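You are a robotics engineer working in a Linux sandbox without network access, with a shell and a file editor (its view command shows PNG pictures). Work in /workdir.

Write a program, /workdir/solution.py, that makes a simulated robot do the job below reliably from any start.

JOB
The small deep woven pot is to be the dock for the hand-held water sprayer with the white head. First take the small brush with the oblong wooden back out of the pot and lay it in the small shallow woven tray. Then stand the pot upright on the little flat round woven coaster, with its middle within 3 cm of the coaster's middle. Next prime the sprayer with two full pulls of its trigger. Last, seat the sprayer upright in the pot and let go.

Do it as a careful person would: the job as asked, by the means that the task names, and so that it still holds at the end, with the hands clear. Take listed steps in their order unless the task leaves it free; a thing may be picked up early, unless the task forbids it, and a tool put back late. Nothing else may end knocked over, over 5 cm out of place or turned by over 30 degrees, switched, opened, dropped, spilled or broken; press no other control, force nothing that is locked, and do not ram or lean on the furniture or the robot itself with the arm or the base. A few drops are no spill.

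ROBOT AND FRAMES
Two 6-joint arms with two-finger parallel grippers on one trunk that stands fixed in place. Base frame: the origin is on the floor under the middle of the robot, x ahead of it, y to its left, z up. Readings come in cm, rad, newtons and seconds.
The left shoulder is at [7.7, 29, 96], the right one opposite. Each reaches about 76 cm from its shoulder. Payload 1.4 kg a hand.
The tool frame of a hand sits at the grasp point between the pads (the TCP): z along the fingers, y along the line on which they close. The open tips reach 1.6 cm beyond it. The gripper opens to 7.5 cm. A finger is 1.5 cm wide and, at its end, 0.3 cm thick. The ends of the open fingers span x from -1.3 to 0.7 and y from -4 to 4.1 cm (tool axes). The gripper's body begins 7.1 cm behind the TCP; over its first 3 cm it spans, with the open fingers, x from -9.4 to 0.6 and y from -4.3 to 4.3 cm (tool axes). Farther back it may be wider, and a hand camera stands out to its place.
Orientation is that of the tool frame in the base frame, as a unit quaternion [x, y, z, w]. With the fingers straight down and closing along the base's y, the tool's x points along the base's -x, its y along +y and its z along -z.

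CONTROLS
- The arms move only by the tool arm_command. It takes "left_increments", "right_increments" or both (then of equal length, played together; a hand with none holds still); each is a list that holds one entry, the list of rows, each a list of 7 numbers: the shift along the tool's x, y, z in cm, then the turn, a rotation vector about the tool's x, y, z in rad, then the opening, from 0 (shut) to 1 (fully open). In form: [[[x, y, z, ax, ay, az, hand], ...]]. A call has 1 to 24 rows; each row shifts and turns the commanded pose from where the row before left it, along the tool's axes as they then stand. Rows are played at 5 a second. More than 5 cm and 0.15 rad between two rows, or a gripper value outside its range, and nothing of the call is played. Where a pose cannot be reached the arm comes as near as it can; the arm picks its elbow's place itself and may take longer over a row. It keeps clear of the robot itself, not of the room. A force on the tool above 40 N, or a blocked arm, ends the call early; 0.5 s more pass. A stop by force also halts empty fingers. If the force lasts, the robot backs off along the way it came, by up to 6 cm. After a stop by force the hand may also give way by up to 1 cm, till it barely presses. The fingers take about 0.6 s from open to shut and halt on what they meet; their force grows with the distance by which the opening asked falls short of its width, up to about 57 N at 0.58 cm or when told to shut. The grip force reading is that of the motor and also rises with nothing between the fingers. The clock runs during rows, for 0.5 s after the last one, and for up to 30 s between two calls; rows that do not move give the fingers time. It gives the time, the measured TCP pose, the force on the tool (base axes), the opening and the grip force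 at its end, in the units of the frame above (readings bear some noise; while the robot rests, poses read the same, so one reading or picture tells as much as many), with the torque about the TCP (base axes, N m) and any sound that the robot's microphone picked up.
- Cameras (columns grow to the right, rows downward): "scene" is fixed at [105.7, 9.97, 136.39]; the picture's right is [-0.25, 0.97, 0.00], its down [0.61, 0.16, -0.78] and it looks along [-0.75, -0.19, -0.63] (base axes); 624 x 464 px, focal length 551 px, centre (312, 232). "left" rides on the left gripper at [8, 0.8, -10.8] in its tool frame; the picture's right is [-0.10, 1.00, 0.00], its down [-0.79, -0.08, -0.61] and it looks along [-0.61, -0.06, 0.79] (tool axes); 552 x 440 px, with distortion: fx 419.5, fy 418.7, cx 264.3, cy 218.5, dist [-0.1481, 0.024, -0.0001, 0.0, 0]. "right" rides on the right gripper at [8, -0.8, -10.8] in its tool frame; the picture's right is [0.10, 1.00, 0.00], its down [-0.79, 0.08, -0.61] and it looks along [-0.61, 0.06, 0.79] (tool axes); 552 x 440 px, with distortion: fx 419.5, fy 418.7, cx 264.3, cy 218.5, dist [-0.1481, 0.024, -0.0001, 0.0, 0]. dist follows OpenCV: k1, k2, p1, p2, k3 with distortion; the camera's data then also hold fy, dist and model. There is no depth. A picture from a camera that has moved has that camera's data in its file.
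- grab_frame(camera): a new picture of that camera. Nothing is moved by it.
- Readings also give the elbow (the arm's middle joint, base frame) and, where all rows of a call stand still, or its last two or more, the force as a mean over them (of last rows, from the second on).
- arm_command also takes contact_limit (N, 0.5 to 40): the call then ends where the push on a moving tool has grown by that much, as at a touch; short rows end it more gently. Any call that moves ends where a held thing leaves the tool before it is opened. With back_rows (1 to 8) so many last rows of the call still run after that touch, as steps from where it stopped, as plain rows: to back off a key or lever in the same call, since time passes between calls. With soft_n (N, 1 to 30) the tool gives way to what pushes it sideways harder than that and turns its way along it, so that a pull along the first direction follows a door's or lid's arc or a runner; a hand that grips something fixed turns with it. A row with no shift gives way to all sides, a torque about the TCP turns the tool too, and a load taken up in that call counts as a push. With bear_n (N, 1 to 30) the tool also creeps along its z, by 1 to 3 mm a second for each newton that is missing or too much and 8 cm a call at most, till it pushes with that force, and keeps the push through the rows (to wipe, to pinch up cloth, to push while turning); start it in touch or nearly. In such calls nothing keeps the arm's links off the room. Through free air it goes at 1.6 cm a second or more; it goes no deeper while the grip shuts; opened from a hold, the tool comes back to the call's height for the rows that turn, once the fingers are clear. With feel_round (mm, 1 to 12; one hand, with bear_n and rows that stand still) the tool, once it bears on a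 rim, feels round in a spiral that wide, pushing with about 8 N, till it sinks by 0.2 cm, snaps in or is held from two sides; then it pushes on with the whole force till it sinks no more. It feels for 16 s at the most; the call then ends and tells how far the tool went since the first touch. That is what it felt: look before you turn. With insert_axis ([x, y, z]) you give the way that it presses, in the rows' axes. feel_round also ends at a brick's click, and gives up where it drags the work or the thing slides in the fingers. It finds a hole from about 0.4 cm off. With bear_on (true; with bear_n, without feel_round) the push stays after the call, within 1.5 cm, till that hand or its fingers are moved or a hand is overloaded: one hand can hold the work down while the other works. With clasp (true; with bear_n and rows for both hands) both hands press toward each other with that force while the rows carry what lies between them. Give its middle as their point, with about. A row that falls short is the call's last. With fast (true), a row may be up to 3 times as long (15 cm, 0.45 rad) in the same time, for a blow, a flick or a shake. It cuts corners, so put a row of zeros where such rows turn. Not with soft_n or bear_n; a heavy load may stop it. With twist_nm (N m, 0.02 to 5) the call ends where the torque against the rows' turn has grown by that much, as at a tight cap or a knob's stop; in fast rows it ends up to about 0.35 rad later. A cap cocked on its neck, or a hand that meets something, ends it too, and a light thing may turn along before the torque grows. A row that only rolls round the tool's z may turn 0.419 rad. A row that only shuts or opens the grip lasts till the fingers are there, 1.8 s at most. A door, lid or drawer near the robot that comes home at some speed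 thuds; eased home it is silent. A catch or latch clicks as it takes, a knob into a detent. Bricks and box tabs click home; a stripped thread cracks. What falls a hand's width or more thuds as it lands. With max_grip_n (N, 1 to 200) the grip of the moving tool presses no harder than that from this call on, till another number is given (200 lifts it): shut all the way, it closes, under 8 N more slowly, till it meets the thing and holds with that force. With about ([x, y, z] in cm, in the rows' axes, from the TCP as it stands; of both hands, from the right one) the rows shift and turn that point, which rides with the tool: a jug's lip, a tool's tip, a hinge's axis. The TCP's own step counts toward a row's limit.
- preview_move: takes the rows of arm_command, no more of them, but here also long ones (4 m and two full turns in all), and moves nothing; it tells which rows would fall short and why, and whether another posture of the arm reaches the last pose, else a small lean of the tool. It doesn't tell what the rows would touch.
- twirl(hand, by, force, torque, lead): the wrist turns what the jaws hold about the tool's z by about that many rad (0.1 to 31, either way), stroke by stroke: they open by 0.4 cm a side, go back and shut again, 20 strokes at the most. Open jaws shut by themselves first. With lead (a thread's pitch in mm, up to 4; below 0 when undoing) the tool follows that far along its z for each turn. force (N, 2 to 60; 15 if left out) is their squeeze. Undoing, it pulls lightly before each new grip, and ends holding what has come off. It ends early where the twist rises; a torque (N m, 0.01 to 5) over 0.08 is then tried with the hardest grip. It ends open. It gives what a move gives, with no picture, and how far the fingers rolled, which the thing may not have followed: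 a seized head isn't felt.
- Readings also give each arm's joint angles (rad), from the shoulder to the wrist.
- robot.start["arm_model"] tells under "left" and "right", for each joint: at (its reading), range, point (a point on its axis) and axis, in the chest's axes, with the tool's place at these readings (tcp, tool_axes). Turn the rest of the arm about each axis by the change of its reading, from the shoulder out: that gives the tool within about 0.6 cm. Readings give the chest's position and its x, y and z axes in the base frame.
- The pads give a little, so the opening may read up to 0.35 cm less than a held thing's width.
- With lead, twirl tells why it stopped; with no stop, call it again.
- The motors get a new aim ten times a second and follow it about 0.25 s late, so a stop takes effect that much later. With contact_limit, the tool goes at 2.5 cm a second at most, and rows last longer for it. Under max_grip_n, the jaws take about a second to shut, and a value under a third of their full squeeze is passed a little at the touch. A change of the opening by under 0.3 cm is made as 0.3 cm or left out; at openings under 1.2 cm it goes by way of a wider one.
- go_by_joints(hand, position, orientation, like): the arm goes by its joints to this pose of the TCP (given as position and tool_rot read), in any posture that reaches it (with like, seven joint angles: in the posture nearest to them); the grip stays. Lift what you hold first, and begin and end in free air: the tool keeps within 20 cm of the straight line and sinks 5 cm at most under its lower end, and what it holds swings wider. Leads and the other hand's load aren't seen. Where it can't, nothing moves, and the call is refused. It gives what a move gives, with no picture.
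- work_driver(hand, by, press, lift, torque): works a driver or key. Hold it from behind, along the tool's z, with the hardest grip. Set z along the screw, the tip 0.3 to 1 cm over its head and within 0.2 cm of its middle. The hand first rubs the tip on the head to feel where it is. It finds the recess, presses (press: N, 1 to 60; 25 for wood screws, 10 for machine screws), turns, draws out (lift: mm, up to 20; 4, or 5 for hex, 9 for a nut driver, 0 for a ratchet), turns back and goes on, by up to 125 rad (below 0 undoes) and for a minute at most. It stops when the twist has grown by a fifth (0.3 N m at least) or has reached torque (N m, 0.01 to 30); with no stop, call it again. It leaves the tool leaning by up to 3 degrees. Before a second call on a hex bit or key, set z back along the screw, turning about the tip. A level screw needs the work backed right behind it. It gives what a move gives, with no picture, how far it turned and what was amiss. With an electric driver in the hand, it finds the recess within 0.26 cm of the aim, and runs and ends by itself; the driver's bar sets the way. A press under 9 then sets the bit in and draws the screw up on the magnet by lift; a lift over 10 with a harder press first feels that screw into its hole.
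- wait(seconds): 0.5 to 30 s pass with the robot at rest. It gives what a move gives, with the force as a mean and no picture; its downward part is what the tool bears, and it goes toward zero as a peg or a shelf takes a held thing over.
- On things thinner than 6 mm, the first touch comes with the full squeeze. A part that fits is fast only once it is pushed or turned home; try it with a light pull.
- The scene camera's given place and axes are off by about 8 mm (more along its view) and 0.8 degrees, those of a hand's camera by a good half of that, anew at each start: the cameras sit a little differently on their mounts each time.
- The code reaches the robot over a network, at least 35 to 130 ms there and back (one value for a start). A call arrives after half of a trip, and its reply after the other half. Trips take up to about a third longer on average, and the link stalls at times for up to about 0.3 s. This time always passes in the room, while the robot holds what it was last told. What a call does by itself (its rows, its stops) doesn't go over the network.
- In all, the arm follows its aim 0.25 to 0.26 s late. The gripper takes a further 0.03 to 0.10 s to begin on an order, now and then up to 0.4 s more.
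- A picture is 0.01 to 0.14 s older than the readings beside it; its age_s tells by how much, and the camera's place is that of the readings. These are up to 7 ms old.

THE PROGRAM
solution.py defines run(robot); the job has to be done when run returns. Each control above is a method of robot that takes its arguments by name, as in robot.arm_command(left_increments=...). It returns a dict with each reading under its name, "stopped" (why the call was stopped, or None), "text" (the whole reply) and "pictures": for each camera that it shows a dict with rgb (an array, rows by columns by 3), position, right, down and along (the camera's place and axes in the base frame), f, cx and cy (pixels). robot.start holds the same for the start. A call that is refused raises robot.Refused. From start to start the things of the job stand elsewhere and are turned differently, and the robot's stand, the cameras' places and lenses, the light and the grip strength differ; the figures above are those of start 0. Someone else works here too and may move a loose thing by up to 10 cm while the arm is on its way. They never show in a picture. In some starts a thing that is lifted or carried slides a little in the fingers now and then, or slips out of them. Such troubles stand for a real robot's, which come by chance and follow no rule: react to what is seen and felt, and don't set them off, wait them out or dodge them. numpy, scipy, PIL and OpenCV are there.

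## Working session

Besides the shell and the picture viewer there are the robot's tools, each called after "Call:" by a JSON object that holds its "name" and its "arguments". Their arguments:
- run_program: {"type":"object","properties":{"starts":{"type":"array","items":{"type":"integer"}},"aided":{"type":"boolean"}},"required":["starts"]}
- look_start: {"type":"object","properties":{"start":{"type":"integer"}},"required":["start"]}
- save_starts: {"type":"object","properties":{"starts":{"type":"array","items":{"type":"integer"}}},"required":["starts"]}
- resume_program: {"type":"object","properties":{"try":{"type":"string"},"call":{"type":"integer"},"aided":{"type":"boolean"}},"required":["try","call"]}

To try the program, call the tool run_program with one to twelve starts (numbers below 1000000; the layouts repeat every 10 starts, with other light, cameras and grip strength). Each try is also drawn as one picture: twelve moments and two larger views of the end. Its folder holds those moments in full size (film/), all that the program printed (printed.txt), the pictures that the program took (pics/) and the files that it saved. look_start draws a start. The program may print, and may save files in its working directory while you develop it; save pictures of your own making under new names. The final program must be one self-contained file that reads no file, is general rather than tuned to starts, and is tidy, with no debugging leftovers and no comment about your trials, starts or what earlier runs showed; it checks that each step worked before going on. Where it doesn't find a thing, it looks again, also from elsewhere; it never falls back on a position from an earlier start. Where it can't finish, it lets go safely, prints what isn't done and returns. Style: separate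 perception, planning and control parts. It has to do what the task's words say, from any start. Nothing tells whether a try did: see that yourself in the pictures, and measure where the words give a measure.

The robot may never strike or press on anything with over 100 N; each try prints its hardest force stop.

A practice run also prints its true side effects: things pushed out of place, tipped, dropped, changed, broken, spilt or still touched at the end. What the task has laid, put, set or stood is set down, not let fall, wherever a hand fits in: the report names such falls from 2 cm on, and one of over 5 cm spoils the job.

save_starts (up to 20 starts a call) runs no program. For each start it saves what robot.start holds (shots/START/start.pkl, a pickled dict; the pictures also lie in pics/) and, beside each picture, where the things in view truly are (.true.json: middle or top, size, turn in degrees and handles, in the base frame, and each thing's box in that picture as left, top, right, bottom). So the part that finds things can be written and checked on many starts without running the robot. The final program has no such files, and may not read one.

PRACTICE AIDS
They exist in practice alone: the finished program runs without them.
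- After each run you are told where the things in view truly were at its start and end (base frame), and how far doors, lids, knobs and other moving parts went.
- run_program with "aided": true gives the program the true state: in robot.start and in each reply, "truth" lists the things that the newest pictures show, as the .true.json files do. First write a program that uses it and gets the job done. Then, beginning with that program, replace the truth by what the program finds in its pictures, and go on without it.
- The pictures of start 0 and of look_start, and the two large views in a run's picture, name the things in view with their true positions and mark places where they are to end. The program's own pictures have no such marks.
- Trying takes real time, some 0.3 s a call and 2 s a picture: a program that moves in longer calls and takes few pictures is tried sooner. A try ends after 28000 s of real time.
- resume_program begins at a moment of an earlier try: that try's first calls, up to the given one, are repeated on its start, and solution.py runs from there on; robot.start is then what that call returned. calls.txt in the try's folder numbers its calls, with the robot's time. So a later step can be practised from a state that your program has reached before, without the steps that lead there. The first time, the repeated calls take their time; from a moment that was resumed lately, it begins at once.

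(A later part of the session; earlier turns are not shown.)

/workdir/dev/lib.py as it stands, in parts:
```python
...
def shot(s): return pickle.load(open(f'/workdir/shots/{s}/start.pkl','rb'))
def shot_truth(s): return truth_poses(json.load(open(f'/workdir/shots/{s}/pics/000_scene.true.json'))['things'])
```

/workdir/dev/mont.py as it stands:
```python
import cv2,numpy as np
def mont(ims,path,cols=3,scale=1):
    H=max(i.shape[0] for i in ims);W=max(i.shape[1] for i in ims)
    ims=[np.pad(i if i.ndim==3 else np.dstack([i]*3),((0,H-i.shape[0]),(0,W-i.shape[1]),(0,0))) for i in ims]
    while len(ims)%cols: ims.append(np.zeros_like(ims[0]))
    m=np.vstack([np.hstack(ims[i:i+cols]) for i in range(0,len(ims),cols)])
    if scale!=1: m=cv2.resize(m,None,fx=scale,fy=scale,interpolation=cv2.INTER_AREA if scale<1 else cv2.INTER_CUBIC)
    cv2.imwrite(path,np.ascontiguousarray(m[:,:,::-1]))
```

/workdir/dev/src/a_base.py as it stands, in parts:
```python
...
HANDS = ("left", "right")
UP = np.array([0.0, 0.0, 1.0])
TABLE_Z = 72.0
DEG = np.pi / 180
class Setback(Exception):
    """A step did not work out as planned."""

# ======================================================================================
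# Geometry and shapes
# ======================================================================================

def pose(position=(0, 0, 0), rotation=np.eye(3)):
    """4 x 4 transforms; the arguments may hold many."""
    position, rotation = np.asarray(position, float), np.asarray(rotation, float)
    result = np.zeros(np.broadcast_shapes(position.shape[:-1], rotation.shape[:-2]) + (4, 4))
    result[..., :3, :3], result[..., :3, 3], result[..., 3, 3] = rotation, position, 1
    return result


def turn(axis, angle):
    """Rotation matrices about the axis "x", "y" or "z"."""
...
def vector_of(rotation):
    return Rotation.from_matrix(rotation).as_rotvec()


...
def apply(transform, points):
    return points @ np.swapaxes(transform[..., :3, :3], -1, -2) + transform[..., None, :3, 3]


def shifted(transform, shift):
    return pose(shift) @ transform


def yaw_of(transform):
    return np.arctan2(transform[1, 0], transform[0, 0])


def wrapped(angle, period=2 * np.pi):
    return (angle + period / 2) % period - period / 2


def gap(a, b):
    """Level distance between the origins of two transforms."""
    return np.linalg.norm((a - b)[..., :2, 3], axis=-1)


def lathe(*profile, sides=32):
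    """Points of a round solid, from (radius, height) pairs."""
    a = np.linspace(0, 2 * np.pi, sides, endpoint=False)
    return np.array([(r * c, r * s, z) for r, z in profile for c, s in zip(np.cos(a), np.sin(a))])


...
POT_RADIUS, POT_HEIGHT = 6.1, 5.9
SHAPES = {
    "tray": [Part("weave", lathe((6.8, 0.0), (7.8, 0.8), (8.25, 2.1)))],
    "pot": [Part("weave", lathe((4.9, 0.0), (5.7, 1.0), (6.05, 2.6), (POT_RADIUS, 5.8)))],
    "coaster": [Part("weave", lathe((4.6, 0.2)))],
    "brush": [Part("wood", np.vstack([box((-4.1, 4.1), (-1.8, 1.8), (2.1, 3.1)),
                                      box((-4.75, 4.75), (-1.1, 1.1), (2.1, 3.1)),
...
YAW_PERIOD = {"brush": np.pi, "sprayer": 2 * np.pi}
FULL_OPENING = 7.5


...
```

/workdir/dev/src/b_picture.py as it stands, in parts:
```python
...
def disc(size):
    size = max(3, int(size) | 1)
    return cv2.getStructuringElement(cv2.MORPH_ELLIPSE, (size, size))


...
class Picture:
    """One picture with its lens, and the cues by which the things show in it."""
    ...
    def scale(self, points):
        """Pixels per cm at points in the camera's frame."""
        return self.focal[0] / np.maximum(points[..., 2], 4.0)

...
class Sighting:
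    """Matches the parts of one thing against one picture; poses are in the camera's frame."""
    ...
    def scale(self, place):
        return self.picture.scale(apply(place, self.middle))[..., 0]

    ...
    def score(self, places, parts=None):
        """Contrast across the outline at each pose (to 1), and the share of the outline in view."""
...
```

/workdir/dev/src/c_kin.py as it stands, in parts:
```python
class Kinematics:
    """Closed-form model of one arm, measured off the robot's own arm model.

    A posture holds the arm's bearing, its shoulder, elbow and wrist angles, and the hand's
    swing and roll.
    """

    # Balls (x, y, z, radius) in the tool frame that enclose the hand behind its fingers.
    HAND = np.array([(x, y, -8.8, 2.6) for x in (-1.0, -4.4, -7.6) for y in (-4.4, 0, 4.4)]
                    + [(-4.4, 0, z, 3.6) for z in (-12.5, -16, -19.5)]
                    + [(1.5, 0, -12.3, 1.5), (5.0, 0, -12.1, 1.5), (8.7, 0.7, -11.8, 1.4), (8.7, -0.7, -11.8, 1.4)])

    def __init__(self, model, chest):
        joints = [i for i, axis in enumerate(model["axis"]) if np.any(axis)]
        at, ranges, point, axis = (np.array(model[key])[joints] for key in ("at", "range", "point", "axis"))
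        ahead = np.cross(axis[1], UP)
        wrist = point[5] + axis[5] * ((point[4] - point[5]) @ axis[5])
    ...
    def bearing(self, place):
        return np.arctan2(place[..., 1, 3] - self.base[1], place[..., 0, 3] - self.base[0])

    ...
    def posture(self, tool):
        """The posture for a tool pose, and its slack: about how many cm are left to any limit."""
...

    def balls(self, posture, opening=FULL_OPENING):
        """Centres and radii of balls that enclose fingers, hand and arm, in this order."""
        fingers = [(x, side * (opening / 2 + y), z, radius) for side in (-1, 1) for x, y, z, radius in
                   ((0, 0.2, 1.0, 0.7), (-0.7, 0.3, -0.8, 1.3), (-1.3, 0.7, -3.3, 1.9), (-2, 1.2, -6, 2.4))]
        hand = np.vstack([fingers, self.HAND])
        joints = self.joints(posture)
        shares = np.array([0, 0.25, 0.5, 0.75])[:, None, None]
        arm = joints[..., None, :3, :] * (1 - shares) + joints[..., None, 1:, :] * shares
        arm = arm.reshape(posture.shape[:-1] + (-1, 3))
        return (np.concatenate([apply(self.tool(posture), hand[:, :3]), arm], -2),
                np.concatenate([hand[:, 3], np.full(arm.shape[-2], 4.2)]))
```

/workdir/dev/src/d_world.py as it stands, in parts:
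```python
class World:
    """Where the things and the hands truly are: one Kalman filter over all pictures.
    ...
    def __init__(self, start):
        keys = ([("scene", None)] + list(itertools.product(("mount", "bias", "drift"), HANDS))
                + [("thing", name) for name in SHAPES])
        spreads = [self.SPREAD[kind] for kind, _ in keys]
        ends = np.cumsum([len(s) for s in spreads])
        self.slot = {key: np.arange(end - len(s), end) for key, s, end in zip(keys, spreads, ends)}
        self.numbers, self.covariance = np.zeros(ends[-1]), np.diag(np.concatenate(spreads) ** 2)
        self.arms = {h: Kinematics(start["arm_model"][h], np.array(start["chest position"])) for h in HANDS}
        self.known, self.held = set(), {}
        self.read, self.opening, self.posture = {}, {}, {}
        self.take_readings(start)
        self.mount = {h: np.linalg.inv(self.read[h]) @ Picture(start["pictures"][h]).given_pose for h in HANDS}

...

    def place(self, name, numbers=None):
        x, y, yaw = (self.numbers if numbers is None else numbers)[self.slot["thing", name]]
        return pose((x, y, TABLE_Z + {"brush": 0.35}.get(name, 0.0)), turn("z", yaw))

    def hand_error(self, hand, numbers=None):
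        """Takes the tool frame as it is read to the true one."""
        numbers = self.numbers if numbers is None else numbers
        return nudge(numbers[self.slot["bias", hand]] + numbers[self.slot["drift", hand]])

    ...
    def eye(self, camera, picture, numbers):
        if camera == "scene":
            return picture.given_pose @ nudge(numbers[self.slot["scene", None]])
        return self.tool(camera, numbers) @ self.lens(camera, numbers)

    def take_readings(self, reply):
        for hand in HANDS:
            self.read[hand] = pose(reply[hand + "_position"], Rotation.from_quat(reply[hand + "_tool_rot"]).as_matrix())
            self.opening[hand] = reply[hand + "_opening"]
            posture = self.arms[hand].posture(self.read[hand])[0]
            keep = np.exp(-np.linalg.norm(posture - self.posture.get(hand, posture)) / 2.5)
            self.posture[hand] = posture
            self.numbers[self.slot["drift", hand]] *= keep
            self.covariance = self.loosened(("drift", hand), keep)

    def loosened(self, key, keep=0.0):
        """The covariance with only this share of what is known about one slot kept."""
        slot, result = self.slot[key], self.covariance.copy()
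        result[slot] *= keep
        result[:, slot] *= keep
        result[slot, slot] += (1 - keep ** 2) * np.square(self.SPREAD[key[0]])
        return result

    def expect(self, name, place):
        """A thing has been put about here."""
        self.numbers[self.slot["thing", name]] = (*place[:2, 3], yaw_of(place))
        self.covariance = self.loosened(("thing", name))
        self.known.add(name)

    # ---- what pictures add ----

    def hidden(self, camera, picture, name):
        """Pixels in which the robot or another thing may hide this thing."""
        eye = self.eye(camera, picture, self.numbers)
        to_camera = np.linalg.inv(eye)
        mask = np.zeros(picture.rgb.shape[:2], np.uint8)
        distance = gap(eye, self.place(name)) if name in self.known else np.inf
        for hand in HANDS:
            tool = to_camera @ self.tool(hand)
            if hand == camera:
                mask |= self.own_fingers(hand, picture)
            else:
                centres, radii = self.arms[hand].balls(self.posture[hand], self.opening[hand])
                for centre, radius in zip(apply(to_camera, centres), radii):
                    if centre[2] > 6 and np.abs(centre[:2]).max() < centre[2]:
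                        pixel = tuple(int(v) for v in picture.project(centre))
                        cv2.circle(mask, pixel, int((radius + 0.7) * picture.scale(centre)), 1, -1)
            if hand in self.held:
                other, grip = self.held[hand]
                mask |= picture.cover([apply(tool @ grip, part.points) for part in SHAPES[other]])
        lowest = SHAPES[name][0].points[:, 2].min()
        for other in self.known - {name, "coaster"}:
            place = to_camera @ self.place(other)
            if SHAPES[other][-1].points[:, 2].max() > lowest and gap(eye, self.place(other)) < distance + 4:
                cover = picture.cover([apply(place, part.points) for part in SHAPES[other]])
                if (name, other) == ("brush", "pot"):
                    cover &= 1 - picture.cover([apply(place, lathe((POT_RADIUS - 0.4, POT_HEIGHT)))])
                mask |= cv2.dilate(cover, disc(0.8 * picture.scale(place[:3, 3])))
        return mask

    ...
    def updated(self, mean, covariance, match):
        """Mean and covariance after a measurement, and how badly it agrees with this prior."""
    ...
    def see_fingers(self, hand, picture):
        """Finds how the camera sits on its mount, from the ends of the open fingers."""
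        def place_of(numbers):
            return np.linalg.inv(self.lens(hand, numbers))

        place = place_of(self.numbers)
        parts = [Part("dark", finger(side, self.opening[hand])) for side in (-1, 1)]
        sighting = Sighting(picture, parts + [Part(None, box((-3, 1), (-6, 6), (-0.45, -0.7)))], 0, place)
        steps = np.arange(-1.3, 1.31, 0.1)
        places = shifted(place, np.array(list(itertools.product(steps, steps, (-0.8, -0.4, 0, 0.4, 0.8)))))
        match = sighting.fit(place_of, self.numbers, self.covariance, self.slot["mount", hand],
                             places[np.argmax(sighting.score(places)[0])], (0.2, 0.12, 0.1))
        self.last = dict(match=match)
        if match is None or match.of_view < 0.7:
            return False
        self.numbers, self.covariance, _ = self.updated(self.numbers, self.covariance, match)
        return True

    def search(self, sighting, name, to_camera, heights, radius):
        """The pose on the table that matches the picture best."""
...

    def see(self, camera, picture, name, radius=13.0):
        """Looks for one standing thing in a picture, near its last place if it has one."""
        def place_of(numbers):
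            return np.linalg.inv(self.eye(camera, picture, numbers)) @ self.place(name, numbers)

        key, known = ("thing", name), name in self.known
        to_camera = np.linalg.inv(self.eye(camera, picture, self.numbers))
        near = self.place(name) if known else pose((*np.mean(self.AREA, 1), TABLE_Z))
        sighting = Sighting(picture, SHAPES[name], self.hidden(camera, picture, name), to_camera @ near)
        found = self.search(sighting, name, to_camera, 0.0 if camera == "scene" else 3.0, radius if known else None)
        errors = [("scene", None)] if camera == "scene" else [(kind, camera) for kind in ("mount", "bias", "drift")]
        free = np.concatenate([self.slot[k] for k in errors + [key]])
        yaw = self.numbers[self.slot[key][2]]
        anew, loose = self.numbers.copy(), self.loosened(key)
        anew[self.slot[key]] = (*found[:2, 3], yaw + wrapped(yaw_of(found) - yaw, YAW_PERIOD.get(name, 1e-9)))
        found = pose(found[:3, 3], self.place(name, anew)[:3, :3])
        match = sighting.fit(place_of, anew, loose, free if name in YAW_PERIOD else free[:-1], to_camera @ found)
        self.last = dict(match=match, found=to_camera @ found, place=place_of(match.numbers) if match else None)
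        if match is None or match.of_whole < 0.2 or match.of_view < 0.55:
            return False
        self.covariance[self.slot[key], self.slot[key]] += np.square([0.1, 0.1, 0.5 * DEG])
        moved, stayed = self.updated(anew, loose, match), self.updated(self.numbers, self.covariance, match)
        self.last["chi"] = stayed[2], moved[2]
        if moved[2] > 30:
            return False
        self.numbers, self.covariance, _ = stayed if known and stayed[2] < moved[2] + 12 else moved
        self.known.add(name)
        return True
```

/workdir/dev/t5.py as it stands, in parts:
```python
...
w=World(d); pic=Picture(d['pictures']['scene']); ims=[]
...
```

View /workdir/view/a.png

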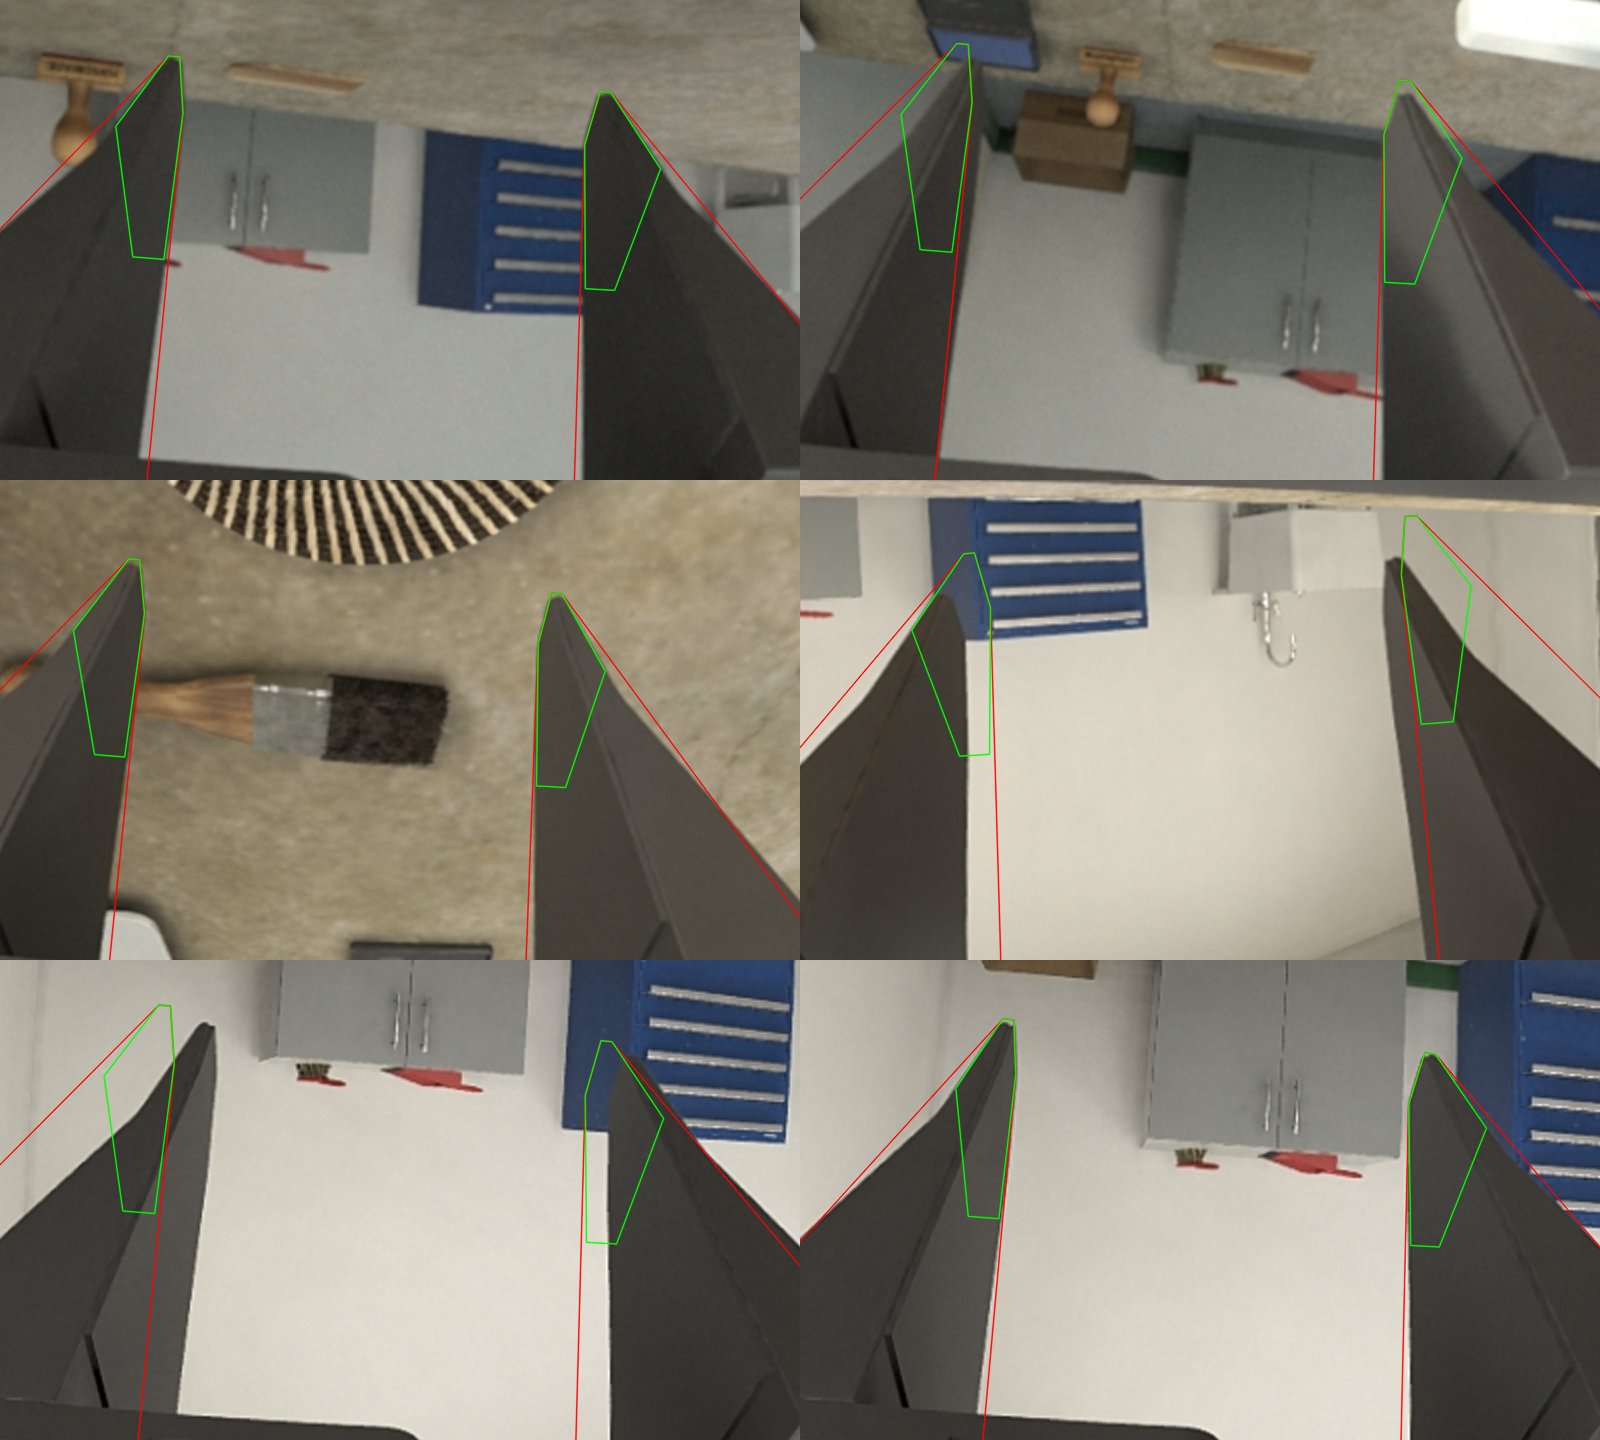

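```bash
cd /workdir/dev; cat > t7.py <<'E'
from lib import *
M={h:[] for h in HANDS}
for s in range(60):
    d=shot(s); w=World(d)
    for h in HANDS:
        if w.see_fingers(h,Picture(d['pictures'][h])): M[h].append(w.numbers[w.slot['mount',h]][:3])
for h in HANDS: print(h,len(M[h]),np.mean(M[h],0),np.std(M[h],0),np.abs(M[h]).max(0))
k=w.arms['left']; print(k.limits,k.base,k.wrist)
for z in (96,100,104,108):
  for r in (18,22,26,30):
    print(z,r,[ (t,round(float(k.posture(pose((6+r*np.cos(.3),30+r*np.sin(.3),z),turn('z',-.6)@turn('y',-t*DEG)@np.diag([-1,1,-1.])))[1]),1)) for t in (0,15,30,45)])
E
python t7.py; df -h /workdir | tail -1; ls ../runs/003_start13 ../runs/003_start13/pics | head -20; python t5.py 002_start0
```

```text
left 45 [-0.05 -0.04  0.21] [0.26 0.27 0.45] [0.77 0.67 1.23]
right 45 [ 0.02 -0.02 -0.02] [0.32 0.22 0.42] [0.81 0.56 0.85]
[[-1.6   1.6 ]
 [-1.54  2.06]
 [ 0.24  3.05]
 [-1.54  1.54]
 [-1.54  1.54]
 [-2.06  2.06]] [ 6.   29.98 96.01] [ -4.4   -0.   -16.63]
96 18 [(0, 4.1), (15, 5.4), (30, 6.1), (45, 5.8)]
96 22 [(0, 4.4), (15, 6.2), (30, 7.5), (45, 8.3)]
96 26 [(0, 4.5), (15, 6.6), (30, 8.5), (45, 10.1)]
96 30 [(0, 4.1), (15, 6.7), (30, 9.0), (45, 11.3)]
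100 18 [(0, 1.7), (15, 3.1), (30, 3.9), (45, 3.5)]
100 22 [(0, 2.1), (15, 3.8), (30, 5.2), (45, 5.9)]
100 26 [(0, 2.1), (15, 4.2), (30, 6.1), (45, 7.7)]
100 30 [(0, 1.7), (15, 4.3), (30, 6.6), (45, 8.8)]
104 18 [(0, -0.6), (15, 0.8), (30, 1.7), (45, 1.3)]
104 22 [(0, -0.3), (15, 1.5), (30, 2.9), (45, 3.7)]
104 26 [(0, -0.4), (15, 1.9), (30, 3.8), (45, 5.3)]
104 30 [(0, -0.8), (15, 1.8), (30, 4.2), (45, 6.5)]
108 18 [(0, -3.0), (15, -1.4), (30, -0.5), (45, -0.8)]
108 22 [(0, -2.8), (15, -0.9), (30, 0.7), (45, 1.5)]
108 26 [(0, -3.0), (15, -0.6), (30, 1.4), (45, 3.0)]
108 30 [(0, -3.6), (15, -0.8), (30, 1.8), (45, 4.1)]
/dev/vda        252G  1.8G   80G   3% /
../runs/003_start13:
calls.txt
film
film.png
log.pkl
pics
printed.txt
solution.py

../runs/003_start13/pics:
000_left.json
000_left.png
000_right.json
000_right.png
000_scene.json
000_scene.png
001_scene.json
001_scene.png
003_right.json
003_right.png
left True 0.8387096774193549 [ 0.34  0.03 -0.15  0.    0.    0.  ]
right True 0.9 [ 0.48 -0.08 -0.27  0.    0.    0.  ]
 2 l | spr 0.68/0.99 -0.2 -0.0  -3 chi 4/3 [ 0.6  0.1  0.1 -0.8  3.3 -0.8] 0.3s
 3 l | spr 0.65/0.93 -0.1 -0.3  -1 chi 7/1 [ 0.8  0.1 -0.   0.9  2.9 -0.3] 0.3s
 4 l | spr 0.49/0.82 -0.3 -0.2  -0 chi 4/1 [ 0.8 -0.1  0.   1.1  3.  -0.1] 0.3s
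 5 l | spr 0.65/0.93 -0.1 -0.2   0 chi 3/0 [ 0.9  0.1 -0.   0.6  3.  -0.3] 0.3s
 6 l [ 0.5  0.1  0.   0.4  2.7 -0.4] 0.0s
 7 l [ 0.5  0.   0.   0.4  2.6 -0.4] 0.0s
 8 l [ 0.5  0.   0.   0.4  2.6 -0.4] 0.0s
 9 l [ 0.4  0.   0.   0.3  2.6 -0.4] 0.0s
10 l [ 0.4  0.   0.   0.3  2.6 -0.4] 0.0s
```

View /workdir/view/a.png

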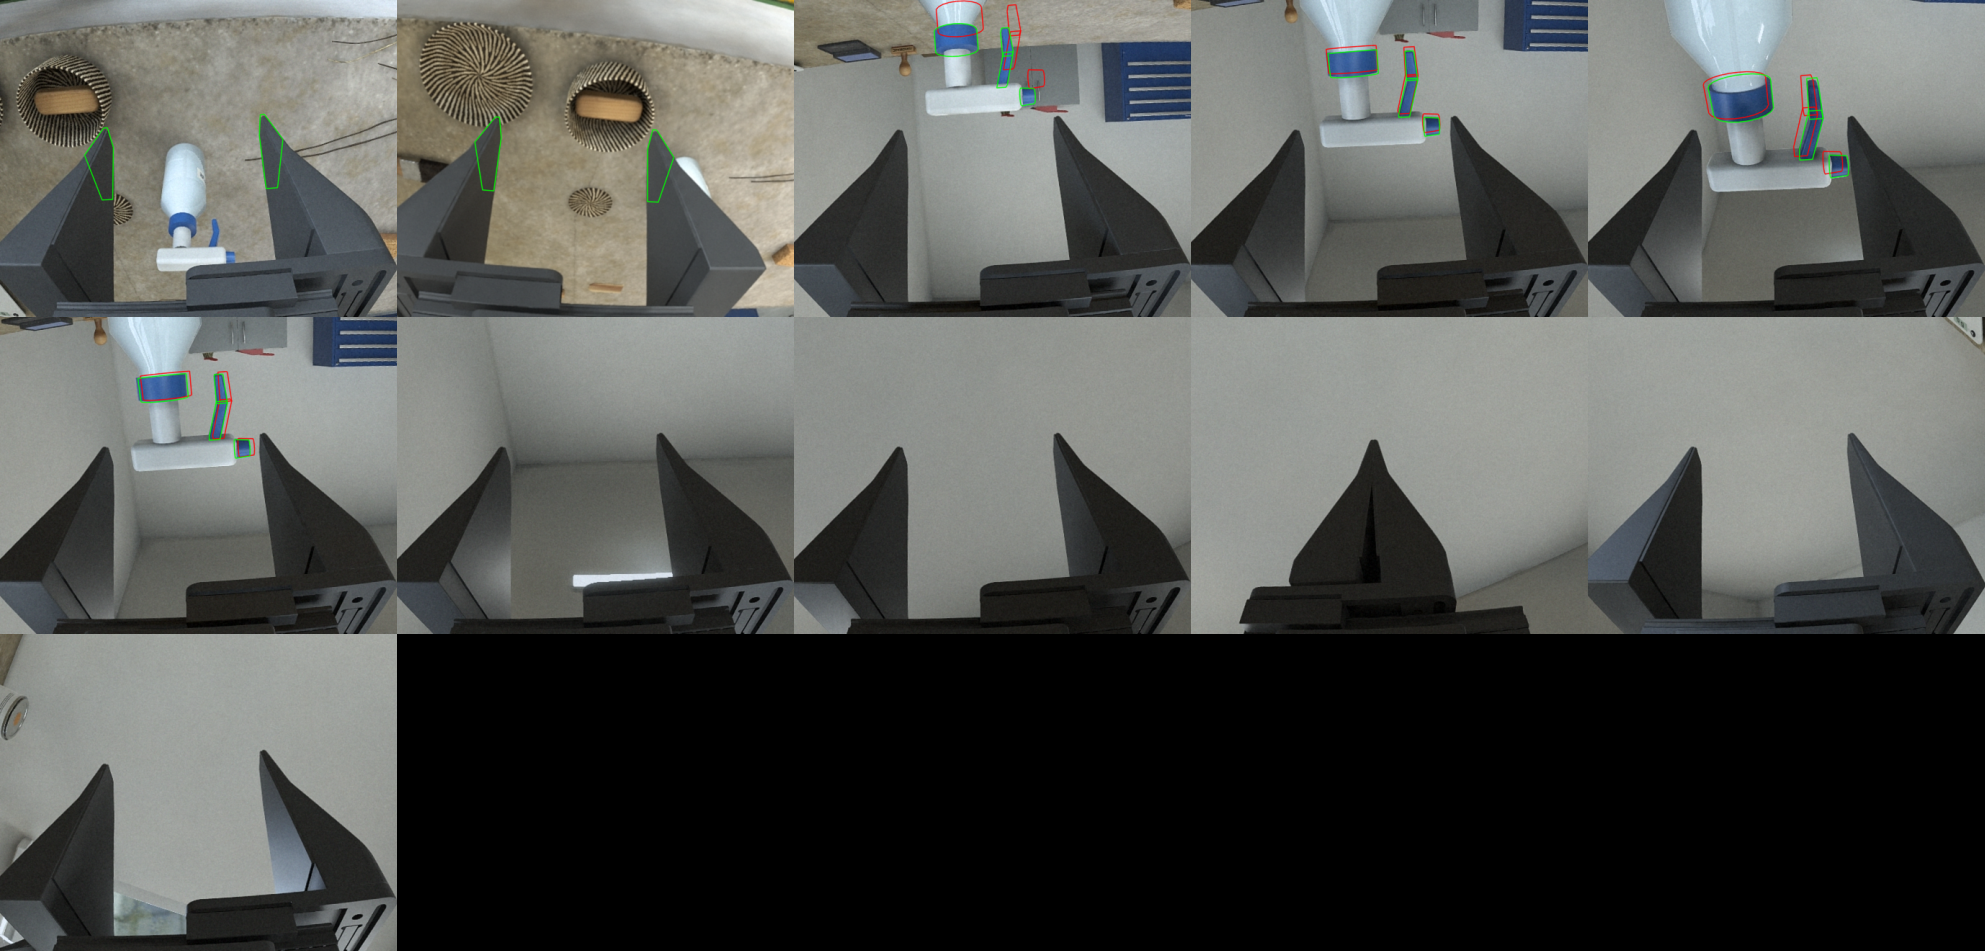

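```bash
cd /workdir/dev; mv src/c_kin.py src/e_kin.py; python - <<'E'
p='src/e_kin.py'; s=open(p).read()
s='''

# ======================================================================================
# Planning
# ======================================================================================
'''+s[1:]
a=s.index('    def balls(')
s=s[:a]+'''    def balls(self, posture, error, opening):
        """Centres and radii of balls that enclose fingers, hand and arm, in this order."""
        fingers = [(x, side * (opening / 2 + y), z, radius) for side in (-1, 1) for x, y, z, radius in self.FINGER]
        hand = np.vstack([fingers, self.HAND])
        joints = self.joints(posture)
        shares = np.array([0, 0.25, 0.5, 0.75])[:, None, None]
        arm = joints[..., None, :3, :] * (1 - shares) + joints[..., None, 1:, :] * shares
        arm = arm.reshape(posture.shape[:-1] + (12, 3))
        return (np.concatenate([apply(self.tool(posture) @ error, hand[:, :3]), arm], -2),
                np.concatenate([hand[:, 3], np.full(12, 4.2)]))
'''
s=s.replace('''    # Balls (x, y, z, radius) in the tool frame that enclose the hand behind its fingers.
''','''    # Balls (x, y, z, radius) in the tool frame that enclose a finger, and the hand behind it.
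    FINGER = ((0, 0.2, 1.0, 0.7), (-0.7, 0.3, -0.8, 1.3), (-1.3, 0.7, -3.3, 1.9), (-2, 1.2, -6, 2.4))
''')
open(p,'w').write(s)

p='src/a_base.py'; s=open(p).read()
s=s.replace('''def lathe(''','''def way_length(a, b, per_rad):
    """How far apart two poses are; a turn counts so many cm to the rad."""
    step = np.linalg.inv(a) @ b
    return max(np.linalg.norm(step[:3, 3]), per_rad * np.linalg.norm(vector_of(step[:3, :3])))


def other_hand(hand):
    return HANDS[hand == "left"]


def lathe(''')
s=s.replace('''FULL_OPENING = 7.5
''','''RESTS_ON = {"brush": ("pot", "tray"), "pot": ("coaster",), "sprayer": ("pot",)}
FLOOR = 0.38        # height of the coaster's top and of the pot's and the tray's floor
FULL_OPENING = 7.5
''')
open(p,'w').write(s)

p='src/d_world.py'; s=open(p).read()
s=s.replace('''        self.known, self.held = set(), {}
''','''        self.known, self.held, self.finger_views = set(), {}, dict.fromkeys(HANDS, 0)
''')
s=s.replace('''    def place(self, name, numbers=None):
        x, y, yaw = (self.numbers if numbers is None else numbers)[self.slot["thing", name]]
        return pose((x, y, TABLE_Z + {"brush": 0.35}.get(name, 0.0)), turn("z", yaw))
''','''    def standing(self):
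        """The things that have been found and are in no hand."""
        carried = [name for name, _ in self.held.values()]
        return [name for name in SHAPES if name in self.known and name not in carried]

    def base_of(self, name):
        """The thing that this one stands in or on, if any."""
        for base in RESTS_ON.get(name, ()):
            apart = self.numbers[self.slot["thing", name][:2]] - self.numbers[self.slot["thing", base][:2]]
            if base in self.standing() and np.hypot(*apart) < 5:
                return base
        return None

    def level(self, name):
        base = self.base_of(name)
        return self.level(base) + FLOOR if base else TABLE_Z

    def place(self, name, numbers=None):
        x, y, yaw = (self.numbers if numbers is None else numbers)[self.slot["thing", name]]
        return pose((x, y, self.level(name)), turn("z", yaw))
''')
s=s.replace('''            keep = np.exp(-np.linalg.norm(posture - self.posture.get(hand, posture)) / 2.5)
''','''            change = np.linalg.norm(posture - self.posture.get(hand, posture))
            keep = np.exp(-change / 2.5 - min(change, 0.02))
''')
s=s.replace('''    # ---- what pictures add ----
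''','''    def take(self, hand, name, tool_in_thing):
        self.held[hand] = name, np.linalg.inv(tool_in_thing)

    def load(self, hand):
        """Pose of the thing in this hand."""
        return self.tool(hand) @ self.held[hand][1]

    def release(self, hand):
        if hand in self.held:
            self.expect(self.held[hand][0], self.load(hand))
            del self.held[hand]

    # ---- what pictures add ----
''')
s=s.replace('''self.arms[hand].balls(self.posture[hand], self.opening[hand])''','''self.arms[hand].balls(self.posture[hand], self.hand_error(hand), self.opening[hand])''')
s=s.replace('''            tool = to_camera @ self.tool(hand)
''','')
s=s.replace('''                other, grip = self.held[hand]
                mask |= picture.cover([apply(tool @ grip, part.points) for part in SHAPES[other]])
        lowest = SHAPES[name][0].points[:, 2].min()
        for other in self.known - {name, "coaster"}:
            place = to_camera @ self.place(other)
            if SHAPES[other][-1].points[:, 2].max() > lowest and gap(eye, self.place(other)) < distance + 4:
''','''                load = to_camera @ self.load(hand)
                cover = picture.cover([apply(load, part.points) for part in SHAPES[self.held[hand][0]]])
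                mask |= cv2.dilate(cover, disc(1.2 * picture.scale(load[:3, 3])))
        lowest = SHAPES[name][0].points[:, 2].min()
        for other in self.standing():
            place = to_camera @ self.place(other)
            alike = SHAPES[other][0].cue == SHAPES[name][0].cue
            before = SHAPES[other][-1].points[:, 2].max() > lowest and gap(eye, self.place(other)) < distance + 4
            if other != name and (alike or before) and (other != self.base_of(name) or other == "pot"):
''')
s=s.replace('''        self.last = dict(match=match)
        if match is None or match.of_view < 0.7:
            return False
        self.numbers, self.covariance, _ = self.updated(self.numbers, self.covariance, match)
        return True
''','''        if match and match.of_view > 0.75:
            self.numbers, self.covariance, _ = self.updated(self.numbers, self.covariance, match)
            self.finger_views[hand] += 1
''')
a=s.index('    def see(self')
s=s[:a]+'''    def see(self, camera, picture, name, anywhere=False):
        """Looks for a standing thing in a picture: at its last place, around it, or anywhere."""
        to_camera = np.linalg.inv(self.eye(camera, picture, self.numbers))
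        near = self.place(name) if name in self.known else pose((*np.mean(self.AREA, 1), TABLE_Z))
        sighting = Sighting(picture, SHAPES[name], self.hidden(camera, picture, name), to_camera @ near)
        radii = [3.0, 13.0] if name in self.known and sighting.score(to_camera @ near)[1] > 0.3 else []
        for radius in radii + anywhere * [None]:
            found = self.search(sighting, name, to_camera, 0.0 if camera == "scene" else 3.0, radius)
            if self.measure(camera, sighting, name, found):
                return True
        return False

    def measure(self, camera, sighting, name, found):
        """Fits a thing from about this pose on and, if it matches, takes that into the filter."""
        def place_of(numbers):
            return np.linalg.inv(self.eye(camera, sighting.picture, numbers)) @ self.place(name, numbers)

        key, before = ("thing", name), self.place(name)
        errors = [("scene", None)] if camera == "scene" else [(kind, camera) for kind in ("mount", "bias", "drift")]
        free = np.concatenate([self.slot[k] for k in errors + [key]])
        yaw = self.numbers[self.slot[key][2]]
        yaw += wrapped(yaw_of(found) - yaw, YAW_PERIOD[name]) if name in YAW_PERIOD else 0
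        anew, loose = self.numbers.copy(), self.loosened(key)
        anew[self.slot[key]] = (*found[:2, 3], yaw)
        first = np.linalg.inv(self.eye(camera, sighting.picture, self.numbers)) @ pose(found[:3, 3], turn("z", yaw))
        match = sighting.fit(place_of, anew, loose, free if name in YAW_PERIOD else free[:-1], first)
        if match is None or match.of_whole < 0.2 or match.of_view < 0.6:
            return False
        self.covariance[self.slot[key], self.slot[key]] += np.square([0.08, 0.08, 0.4 * DEG])
        moved, stayed = self.updated(anew, loose, match), self.updated(self.numbers, self.covariance, match)
        if name in self.known and stayed[2] < min(moved[2] + 12, 30):
            self.numbers, self.covariance, _ = stayed
        elif moved[2] < 20 and match.of_whole > 0.3:
            contents = [other for other in self.standing() if self.base_of(other) == name]
            self.numbers, self.covariance, _ = moved
            for other in contents:
                self.expect(other, shifted(self.place(other), (self.place(name) - before)[:3, 3]))
        else:
            return False
        self.known.add(name)
        return True


class Eyes:
    """Takes pictures and brings the world up to date with them."""

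    def __init__(self, robot, world):
        self.robot, self.world = robot, world

    def look(self, cameras, lost=()):
        """Gives the things that were seen. Lost things are searched for all over the table."""
        seen = set()
        for camera in cameras:
            seen |= self.study(camera, self.robot.grab_frame(camera=camera)["pictures"][camera], set(lost) - seen)
        return seen

    def study(self, camera, data, lost=()):
        world, picture, seen = self.world, Picture(data), set()
        if camera in HANDS and camera not in world.held and world.finger_views[camera] < 3:
            world.see_fingers(camera, picture)
        for name in ("sprayer", "tray", "pot", "coaster", "brush"):
            if name == "brush" and name not in world.known and "pot" in world.known:
                world.expect(name, world.place("pot"))
            if (name in lost or name in world.standing()) and world.see(camera, picture, name, name in lost):
                seen.add(name)
        return seen
'''
open(p,'w').write(s)
E
cat > src/f_plan.py <<'E'


def aimed(azimuth, tilt):
    """Orientation of a tool with a level closing axis; the tilt counts from straight down."""
    return turn("z", azimuth) @ turn("y", -tilt) @ np.diag([-1.0, 1.0, -1.0])


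# How a thing is taken, in the thing's frame: the tool as it comes, and once the thing has settled
# between the pads; the way out; the opening to come with; the openings that tell of a good hold;
# how awkward the grip is.
Grip = namedtuple("Grip", "tool held way opening widths cost")


def way_out(tool, upward):
    way = upward * UP - tool[:3, 2]
    return way / np.linalg.norm(way)


def brush_grips():
    """Across the wooden back, with the wedge of the fingers upright in the pot."""
    for azimuth, tilt, lean in itertools.product((0, 180), (20, 30, 40), range(-24, 25, 8)):
        held = pose(2.5 * UP, aimed(azimuth * DEG, tilt * DEG))
        tool = pose(2.5 * UP, turn("x", lean * DEG) @ held[:3, :3])
        yield Grip(tool, held, way_out(tool, 1.2), 6.0, (2.6, 4.4), (lean / 10) ** 2 + ((tilt - 26) / 12) ** 2)


def pot_grips():
    """A pinch of the wall, with one finger inside."""
    for azimuth, side, tilt in itertools.product(range(0, 360, 15), (-1, 1), (25, 35, 45, 53, 60)):
        tool = pose(rotation=turn("z", azimuth * DEG)) @ pose((0.4, side * 5.8, 4.9), aimed(0, tilt * DEG))
        yield Grip(tool, tool, way_out(tool, 0.5), 4.4, (0.12, 1.8), ((tilt - 35) / 15) ** 2)


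def sprayer_grips():
    """On the collar, clear of the trigger."""
    for azimuth, tilt in itertools.product(range(-80, 81, 10), (50, 62, 75, 82, 90)):
        if tilt >= 75 or abs(azimuth) <= 20:
            tool = pose(15.2 * UP, aimed(azimuth * DEG, tilt * DEG))
            way = -np.array([np.cos(azimuth * DEG), np.sin(azimuth * DEG), 0])
            yield Grip(tool, tool, way, 4.9, (2.9, 4.1), (azimuth / 70) ** 2 + ((tilt - 80) / 12) ** 2)


def trigger_grips():
    """From the side: one finger behind the collar, the other before the trigger."""
    for side, tilt in itertools.product((-1, 1), (76, 83, 90)):
        tool = pose((1.5, 0, 15.4), aimed(side * np.pi / 2, tilt * DEG))
        yield Grip(tool, tool, np.array([0, -side, 0]), FULL_OPENING, (4.6, 5.6), ((tilt - 84) / 8) ** 2)


GRIPS = {"brush": brush_grips, "pot": pot_grips, "sprayer": sprayer_grips}
STAND_OFF = 9.0


class Planner:
    """Chooses hands, grips and ways by reach and by the room left to everything else."""

    # The things as upright cylinders: (x, radius, height).
    BODIES = {"tray": [(0, 8.3, 2.2)], "pot": [(0, 6.2, POT_HEIGHT)], "coaster": [(0, 4.6, FLOOR)],
              "brush": [(x, 2.0, 3.4) for x in (-3, 0, 3)],
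              "sprayer": [(0, 3.2, 21.4), (3.2, 1.5, 21.4), (5.0, 1.3, 21.4)]}
    HALF_WIDTH = 54     # of the space that the arms keep to

    def __init__(self, world):
        self.world = world

    # ---- room and reach ----

    def cylinders(self, name, place):
        """Level middles, radii and top heights."""
        bodies = np.array(self.BODIES[name])
        middles = apply(place, bodies[:, :1] * (1, 0, 0))
        return middles[..., :2], bodies[:, 1], middles[..., 2] + bodies[:, 2]

    def distance(self, points, name, place):
        middles, radii, tops = self.cylinders(name, place)
        aside = np.linalg.norm(points[..., None, :2] - middles, axis=-1) - radii
        above = points[..., None, 2] - tops
        return (np.hypot(aside.clip(0), above.clip(0)) + np.maximum(aside, above).clip(None, 0)).min(-1)

    def room(self, hand, postures, opening, touched=(), other_posture=None):
        """Least distance from the arm to anything; the fingers may meet the touched things."""
        world, other = self.world, other_hand(hand)
        centres, radii = world.arms[hand].balls(postures, world.hand_error(hand), opening)
        is_finger = np.arange(len(radii)) < 2 * len(Kinematics.FINGER)
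        room = np.minimum(centres[..., 2] - TABLE_Z + 2 * is_finger, self.HALF_WIDTH - np.abs(centres[..., 1]))
        # Things that are not part of the job may stand to either side of those that are.
        sides = [world.place(name)[1, 3] for name in world.standing()] + [-26, 26]
        inside = np.minimum(centres[..., 1] - min(sides), max(sides) - centres[..., 1]) + 14
        room = np.minimum(room, np.maximum(inside, centres[..., 2] - TABLE_Z - 11))
        for name in world.standing():
            room = np.minimum(room, self.distance(centres, name, world.place(name)) + 99 * is_finger * (name in touched))
        posture = world.posture[other] if other_posture is None else other_posture
        for centre, radius in list(zip(*world.arms[other].balls(posture, np.eye(4), FULL_OPENING)))[::2]:
            room = np.minimum(room, np.linalg.norm(centres - centre, axis=-1) - radius - 3)
        return (room - radii).min(-1)

    def posture(self, hand, tools):
        return self.world.arms[hand].posture(tools @ np.linalg.inv(self.world.hand_error(hand)))

    def cost(self, hand, tools, opening, touched):
        """How bad each set of tool poses (the last axis) is, with the other hand at rest."""
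        postures, slack = self.posture(hand, tools)
        cost, reached = np.full(slack.shape[:-1], np.inf), slack.min(-1) > 0
        if reached.any():
            rest = self.posture(other_hand(hand), self.rest(other_hand(hand)))[0]
            room = self.room(hand, postures[reached], opening, touched, rest).min(-1)
            cost[reached] = (1.5 * (2.5 - slack[reached].min(-1)).clip(0) ** 2 + (3.5 - room).clip(0) ** 2
                             + 0.4 * (postures[reached][..., 4:] ** 2).sum(-1).mean(-1) + np.where(room > 0, 0, np.inf))
        return cost

    # ---- grips and goals ----

    def rest(self, hand, watched=(55, 0, TABLE_Z)):
        """A pose out of the other hand's way, with this point in its camera's view."""
        base = self.world.arms[hand].base
        position = np.array([base[0] + 22, 1.22 * base[1], TABLE_Z + 29])
        ahead = (watched - position)[:2]
        tilt = np.arctan2(np.linalg.norm(ahead) + 12, position[2] + 6 - watched[2]) - 26 * DEG
        return pose(position, aimed(np.arctan2(ahead[1], ahead[0]), np.clip(tilt, 10 * DEG, 50 * DEG)))

    def reach_cost(self, hand, name, place, grips, lift=0.0):
        """The cost of coming to each grip on a thing at each of these places, and of lifting it."""
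        tools = place[..., None, :, :] @ np.array([grip.tool for grip in grips])
        ways = (place[..., None, :3, :3] @ np.array([grip.way for grip in grips])[..., None])[..., 0]
        keys = np.stack([tools, shifted(tools, STAND_OFF / 2 * ways), shifted(tools, STAND_OFF * ways),
                         shifted(tools, lift * UP)], -3)
        return self.cost(hand, keys, grips[0].opening, {name, "coaster", *RESTS_ON[name]})

    def goals(self, name, base, yaw):
        """Poses in which a thing may be put down on a base (a thing, or a spot), and their costs."""
        middle = self.world.place(base)[:3, 3] + FLOOR * UP if isinstance(base, str) else base
        offsets = np.vstack([(0, 0, 0), lathe(*[(r, 0) for r in {"pot": (0.8, 1.6)}.get(name, (0.6,))], sides=8)])
        turns = np.arange(-150, 151, 10) * DEG
        places = pose((middle + offsets)[:, None], turn("z", yaw + turns))
        costs = 2.5 * (offsets ** 2).sum(1)[:, None] + 0.6 * turns ** 2
        return places.reshape(-1, 4, 4), costs.ravel()

    def best_goal(self, hand, name, grip, base, yaw):
        places, costs = self.goals(name, base, yaw)
        held = grip._replace(tool=grip.held)
        costs = costs + self.reach_cost(hand, name, places, [held], POT_HEIGHT + 2 if base == "pot" else 3)[:, 0]
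        return costs.min(), places[np.argmin(costs)]

    def transfer(self, name, base):
        """Cost, hand and grip with which a thing is best taken to a base."""
        place, grips = self.world.place(name), list(GRIPS[name]())
        lift = POT_HEIGHT + 2 if self.world.base_of(name) == "pot" else 3
        options = [(cost + grip.cost, hand, grip) for hand in HANDS
                   for cost, grip in zip(self.reach_cost(hand, name, place, grips, lift), grips)]
        best = (np.inf, None, None)
        for cost, hand, grip in sorted(options, key=lambda option: option[0]):
            if cost < best[0]:
                cost += self.best_goal(hand, name, grip, base, yaw_of(place))[0]
                best = min(best, (cost, hand, grip), key=lambda option: option[0])
        return best

    def priming(self, place):
        """Cost, hand and grip with which the trigger of a sprayer at this place is best pulled."""
        grips = list(trigger_grips())
        return min(((cost + grip.cost, hand, grip) for hand in HANDS
                    for cost, grip in zip(self.reach_cost(hand, "sprayer", place, grips), grips)),
                   key=lambda option: option[0])

    # ---- ways ----

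    def transit(self, hand, tool):
        """Tool poses that take an empty hand to a pose by its joints, clear of everything."""
        world, arm = self.world, self.world.arms[hand]

        def detours(end):
            back = -np.array([np.cos(arm.bearing(end)), np.sin(arm.bearing(end)), 0])
            shifts = np.array([up * UP + inward * back for up, inward in ((8, 0), (16, 5), (5, 10), (14, 18))])
            postures = self.posture(hand, shifted(end, shifts))[0].clip(*(arm.limits + (0.1, -0.1)).T)
            return [[]] + [[posture] for posture in postures]

        start, goal, best = world.posture[hand], self.posture(hand, tool)[0], (np.inf,)
        middles = ([], [self.posture(hand, self.rest(hand))[0]])
        for middle, leave, arrive in itertools.product(middles, detours(world.tool(hand)), detours(tool)):
            knots = np.array([start, *leave, *middle, *arrive, goal])
            way = np.r_[0, np.cumsum(np.linalg.norm(np.diff(knots, axis=0) * (45, 45, 30, 20, 15, 10), axis=1))]
            if way[-1] / 100 < best[0]:
                samples = np.linspace(0, way[-1], int(way[-1] / 2.5) + 2)
                postures = np.stack([np.interp(samples, way, column) for column in knots.T], -1)
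                room = self.room(hand, postures, FULL_OPENING)
                wanted = np.minimum(room[0] + 0.15 * samples, room[-1] + 0.15 * samples[::-1]).clip(None, 5)
                lack = (wanted - room).max()
                best = min(best, (way[-1] / 100 + lack, lack, postures), key=lambda option: option[0])
        if best[1] > 3.5:
            raise Setback("there is no free way for the arm")
        return list(arm.tool(best[2][1:]) @ world.hand_error(hand))

    def carry(self, hand, goal):
        """Tool poses that take the load to just above a goal, as low as the things under it allow."""
        world = self.world
        (name, hold), start = world.held[hand], world.load(hand)
        shares = np.linspace(0, 1, int(gap(start, goal) / 1.5) + 6)[:, None]
        across = np.cross(UP, (goal - start)[:3, 3])
        swing = Rotation.from_rotvec(shares * vector_of(goal[:3, :3] @ start[:3, :3].T)).as_matrix()
        best = (np.inf, None)
        for bow in (0, -0.2, 0.2, -0.45, 0.45, -0.8, 0.8):
            spots = start[:3, 3] + shares * (goal - start)[:3, 3] + bow * 2 * shares * (1 - shares) * across
            middles, radii, _ = self.cylinders(name, pose(spots, swing @ start[:3, :3]))
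            heights = np.full(len(spots), TABLE_Z + FLOOR + 2.0)
            for other in world.standing():
                for middle, radius, top in zip(*self.cylinders(other, world.place(other))):
                    over = (np.linalg.norm(middles - middle, axis=-1) - radii).min(-1) < radius + 2.0
                    heights = np.maximum(heights, over * (top + 2.0))
            spots[:, 2] = (heights - 1.5 * np.linalg.norm(spots[:, None, :2] - spots[:, :2], axis=-1)).max(1)
            tools = pose(spots, swing @ start[:3, :3]) @ np.linalg.inv(hold)
            postures, slack = self.posture(hand, tools)
            room = self.room(hand, postures, world.opening[hand]).min()
            cost = 0.3 * (spots[:, 2].max() - TABLE_Z) + 2 * abs(bow) + max(0, 3 - room) ** 2 + max(0, 1 - slack.min()) ** 2
            if room > 0 and slack.min() > -1.5 and cost < best[0]:
                best = (cost, list(tools))
        if best[1] is None:
            raise Setback(f"there is no free way for the {name}")
        return best[1]
E
cat > t8.py <<'E'
from lib import *
for s in range(10):
    d=shot(s); T=shot_truth(s); w=World(d); P=Planner(w); o=f'{s}'; t0=time.time()
    for n in T: w.expect(n,T[n])
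    def desc(g,pl): t=pl@g.tool; return f"az{np.arctan2(-t[0,1],t[1,1])/DEG:4.0f} t{np.arccos(-t[2,2])/DEG:3.0f}"
    for n,b in (('brush','tray'),('pot','coaster'),('prime',0),('sprayer','pot')):
        if n=='prime':
            c,h,g=P.priming(w.place('sprayer')); o+=f' | prime {c:.1f} {h} {desc(g,w.place("sprayer"))}'; continue
        c,h,g=P.transfer(n,b)
        if h is None: o+=f' | {n} NONE'; w.expect(n,w.place(b)); continue
        c2,goal=P.best_goal(h,n,g,b,yaw_of(w.place(n)))
        o+=f' | {n[:3]} {c:.1f} {h[0]} {desc(g,w.place(n))} side{g.tool[:3,3]@g.tool[:3,1]:.0f} > {desc(g,goal)} off{gap(goal,w.place(b)):.1f}'
        w.expect(n,goal)
    print(o,f'{time.time()-t0:.1f}s')
E
python t8.py
```

```text
0 | bru 1.4 r az  90 t 20 side0 > az  60 t 20 off0.0 | pot 0.5 r az  30 t 45 side-6 > az  20 t 45 off0.0 | prime 1.1 right az  -0 t 90 | spr 1.4 r az  60 t 90 side0 > az  40 t 90 off0.0 0.6s
1 | bru 1.5 r az  90 t 20 side0 > az  40 t 20 off0.0 | pot 0.5 r az  30 t 45 side-6 > az  20 t 45 off0.0 | prime 1.2 right az  -0 t 90 | spr 1.3 r az  60 t 90 side0 > az  40 t 90 off0.0 1.1s
2 | bru 1.9 r az  90 t 20 side0 > az  40 t 20 off0.0 | pot 0.5 r az  15 t 45 side-6 > az  15 t 45 off0.0 | prime 1.0 right az  -0 t 90 | spr 1.5 r az  50 t 90 side0 > az  30 t 90 off0.0 0.5s
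3 | bru 1.8 r az  90 t 20 side0 > az  40 t 20 off0.0 | pot 3.2 r az  30 t 53 side6 > az  60 t 53 off0.0 | prime 1.0 right az  -0 t 90 | spr 1.4 r az  50 t 90 side0 > az  30 t 90 off0.0 0.9s
4 | bru 1.8 r az  90 t 20 side0 > az  40 t 20 off0.0 | pot 1.5 r az  30 t 45 side6 > az  40 t 45 off0.0 | prime 1.0 right az  -0 t 90 | spr 1.5 r az  50 t 90 side0 > az  30 t 90 off0.0 0.6s
5 | bru 2.1 l az -90 t 30 side0 > az -70 t 30 off0.0 | pot 1.3 l az -30 t 45 side-6 > az -60 t 45 off0.0 | prime 1.5 left az  -0 t 83 | spr 2.3 l az  50 t 90 side0 > az  10 t 90 off0.0 0.8s
6 | bru 2.6 r az  90 t 30 side0 > az  30 t 30 off0.0 | pot 22.0 r az  45 t 60 side6 > az  65 t 60 off1.6 | prime 0.8 left az  -0 t 90 | spr 1.5 r az  50 t 90 side0 > az  30 t 90 off0.0 0.5s
7 | bru 2.3 r az  90 t 30 side0 > az  50 t 30 off0.0 | pot 19.8 l az -45 t 60 side-6 > az -35 t 60 off0.8 | prime 1.0 left az  -0 t 83 | spr 1.4 r az  60 t 90 side0 > az  40 t 90 off0.0 0.6s
8 | bru 1.4 r az  90 t 20 side0 > az  60 t 20 off0.0 | pot 1.7 l az -45 t 45 side-6 > az -55 t 45 off0.0 | prime 1.0 left az  -0 t 83 | spr 1.3 r az  60 t 90 side0 > az  40 t 90 off0.0 0.8s
9 | bru 1.7 r az  90 t 20 side0 > az  40 t 20 off0.0 | pot 0.5 r az  15 t 45 side-6 > az  15 t 45 off0.0 | prime 1.0 left az  -0 t 83 | spr 1.3 r az  60 t 90 side0 > az  40 t 90 off0.0 0.6s
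```

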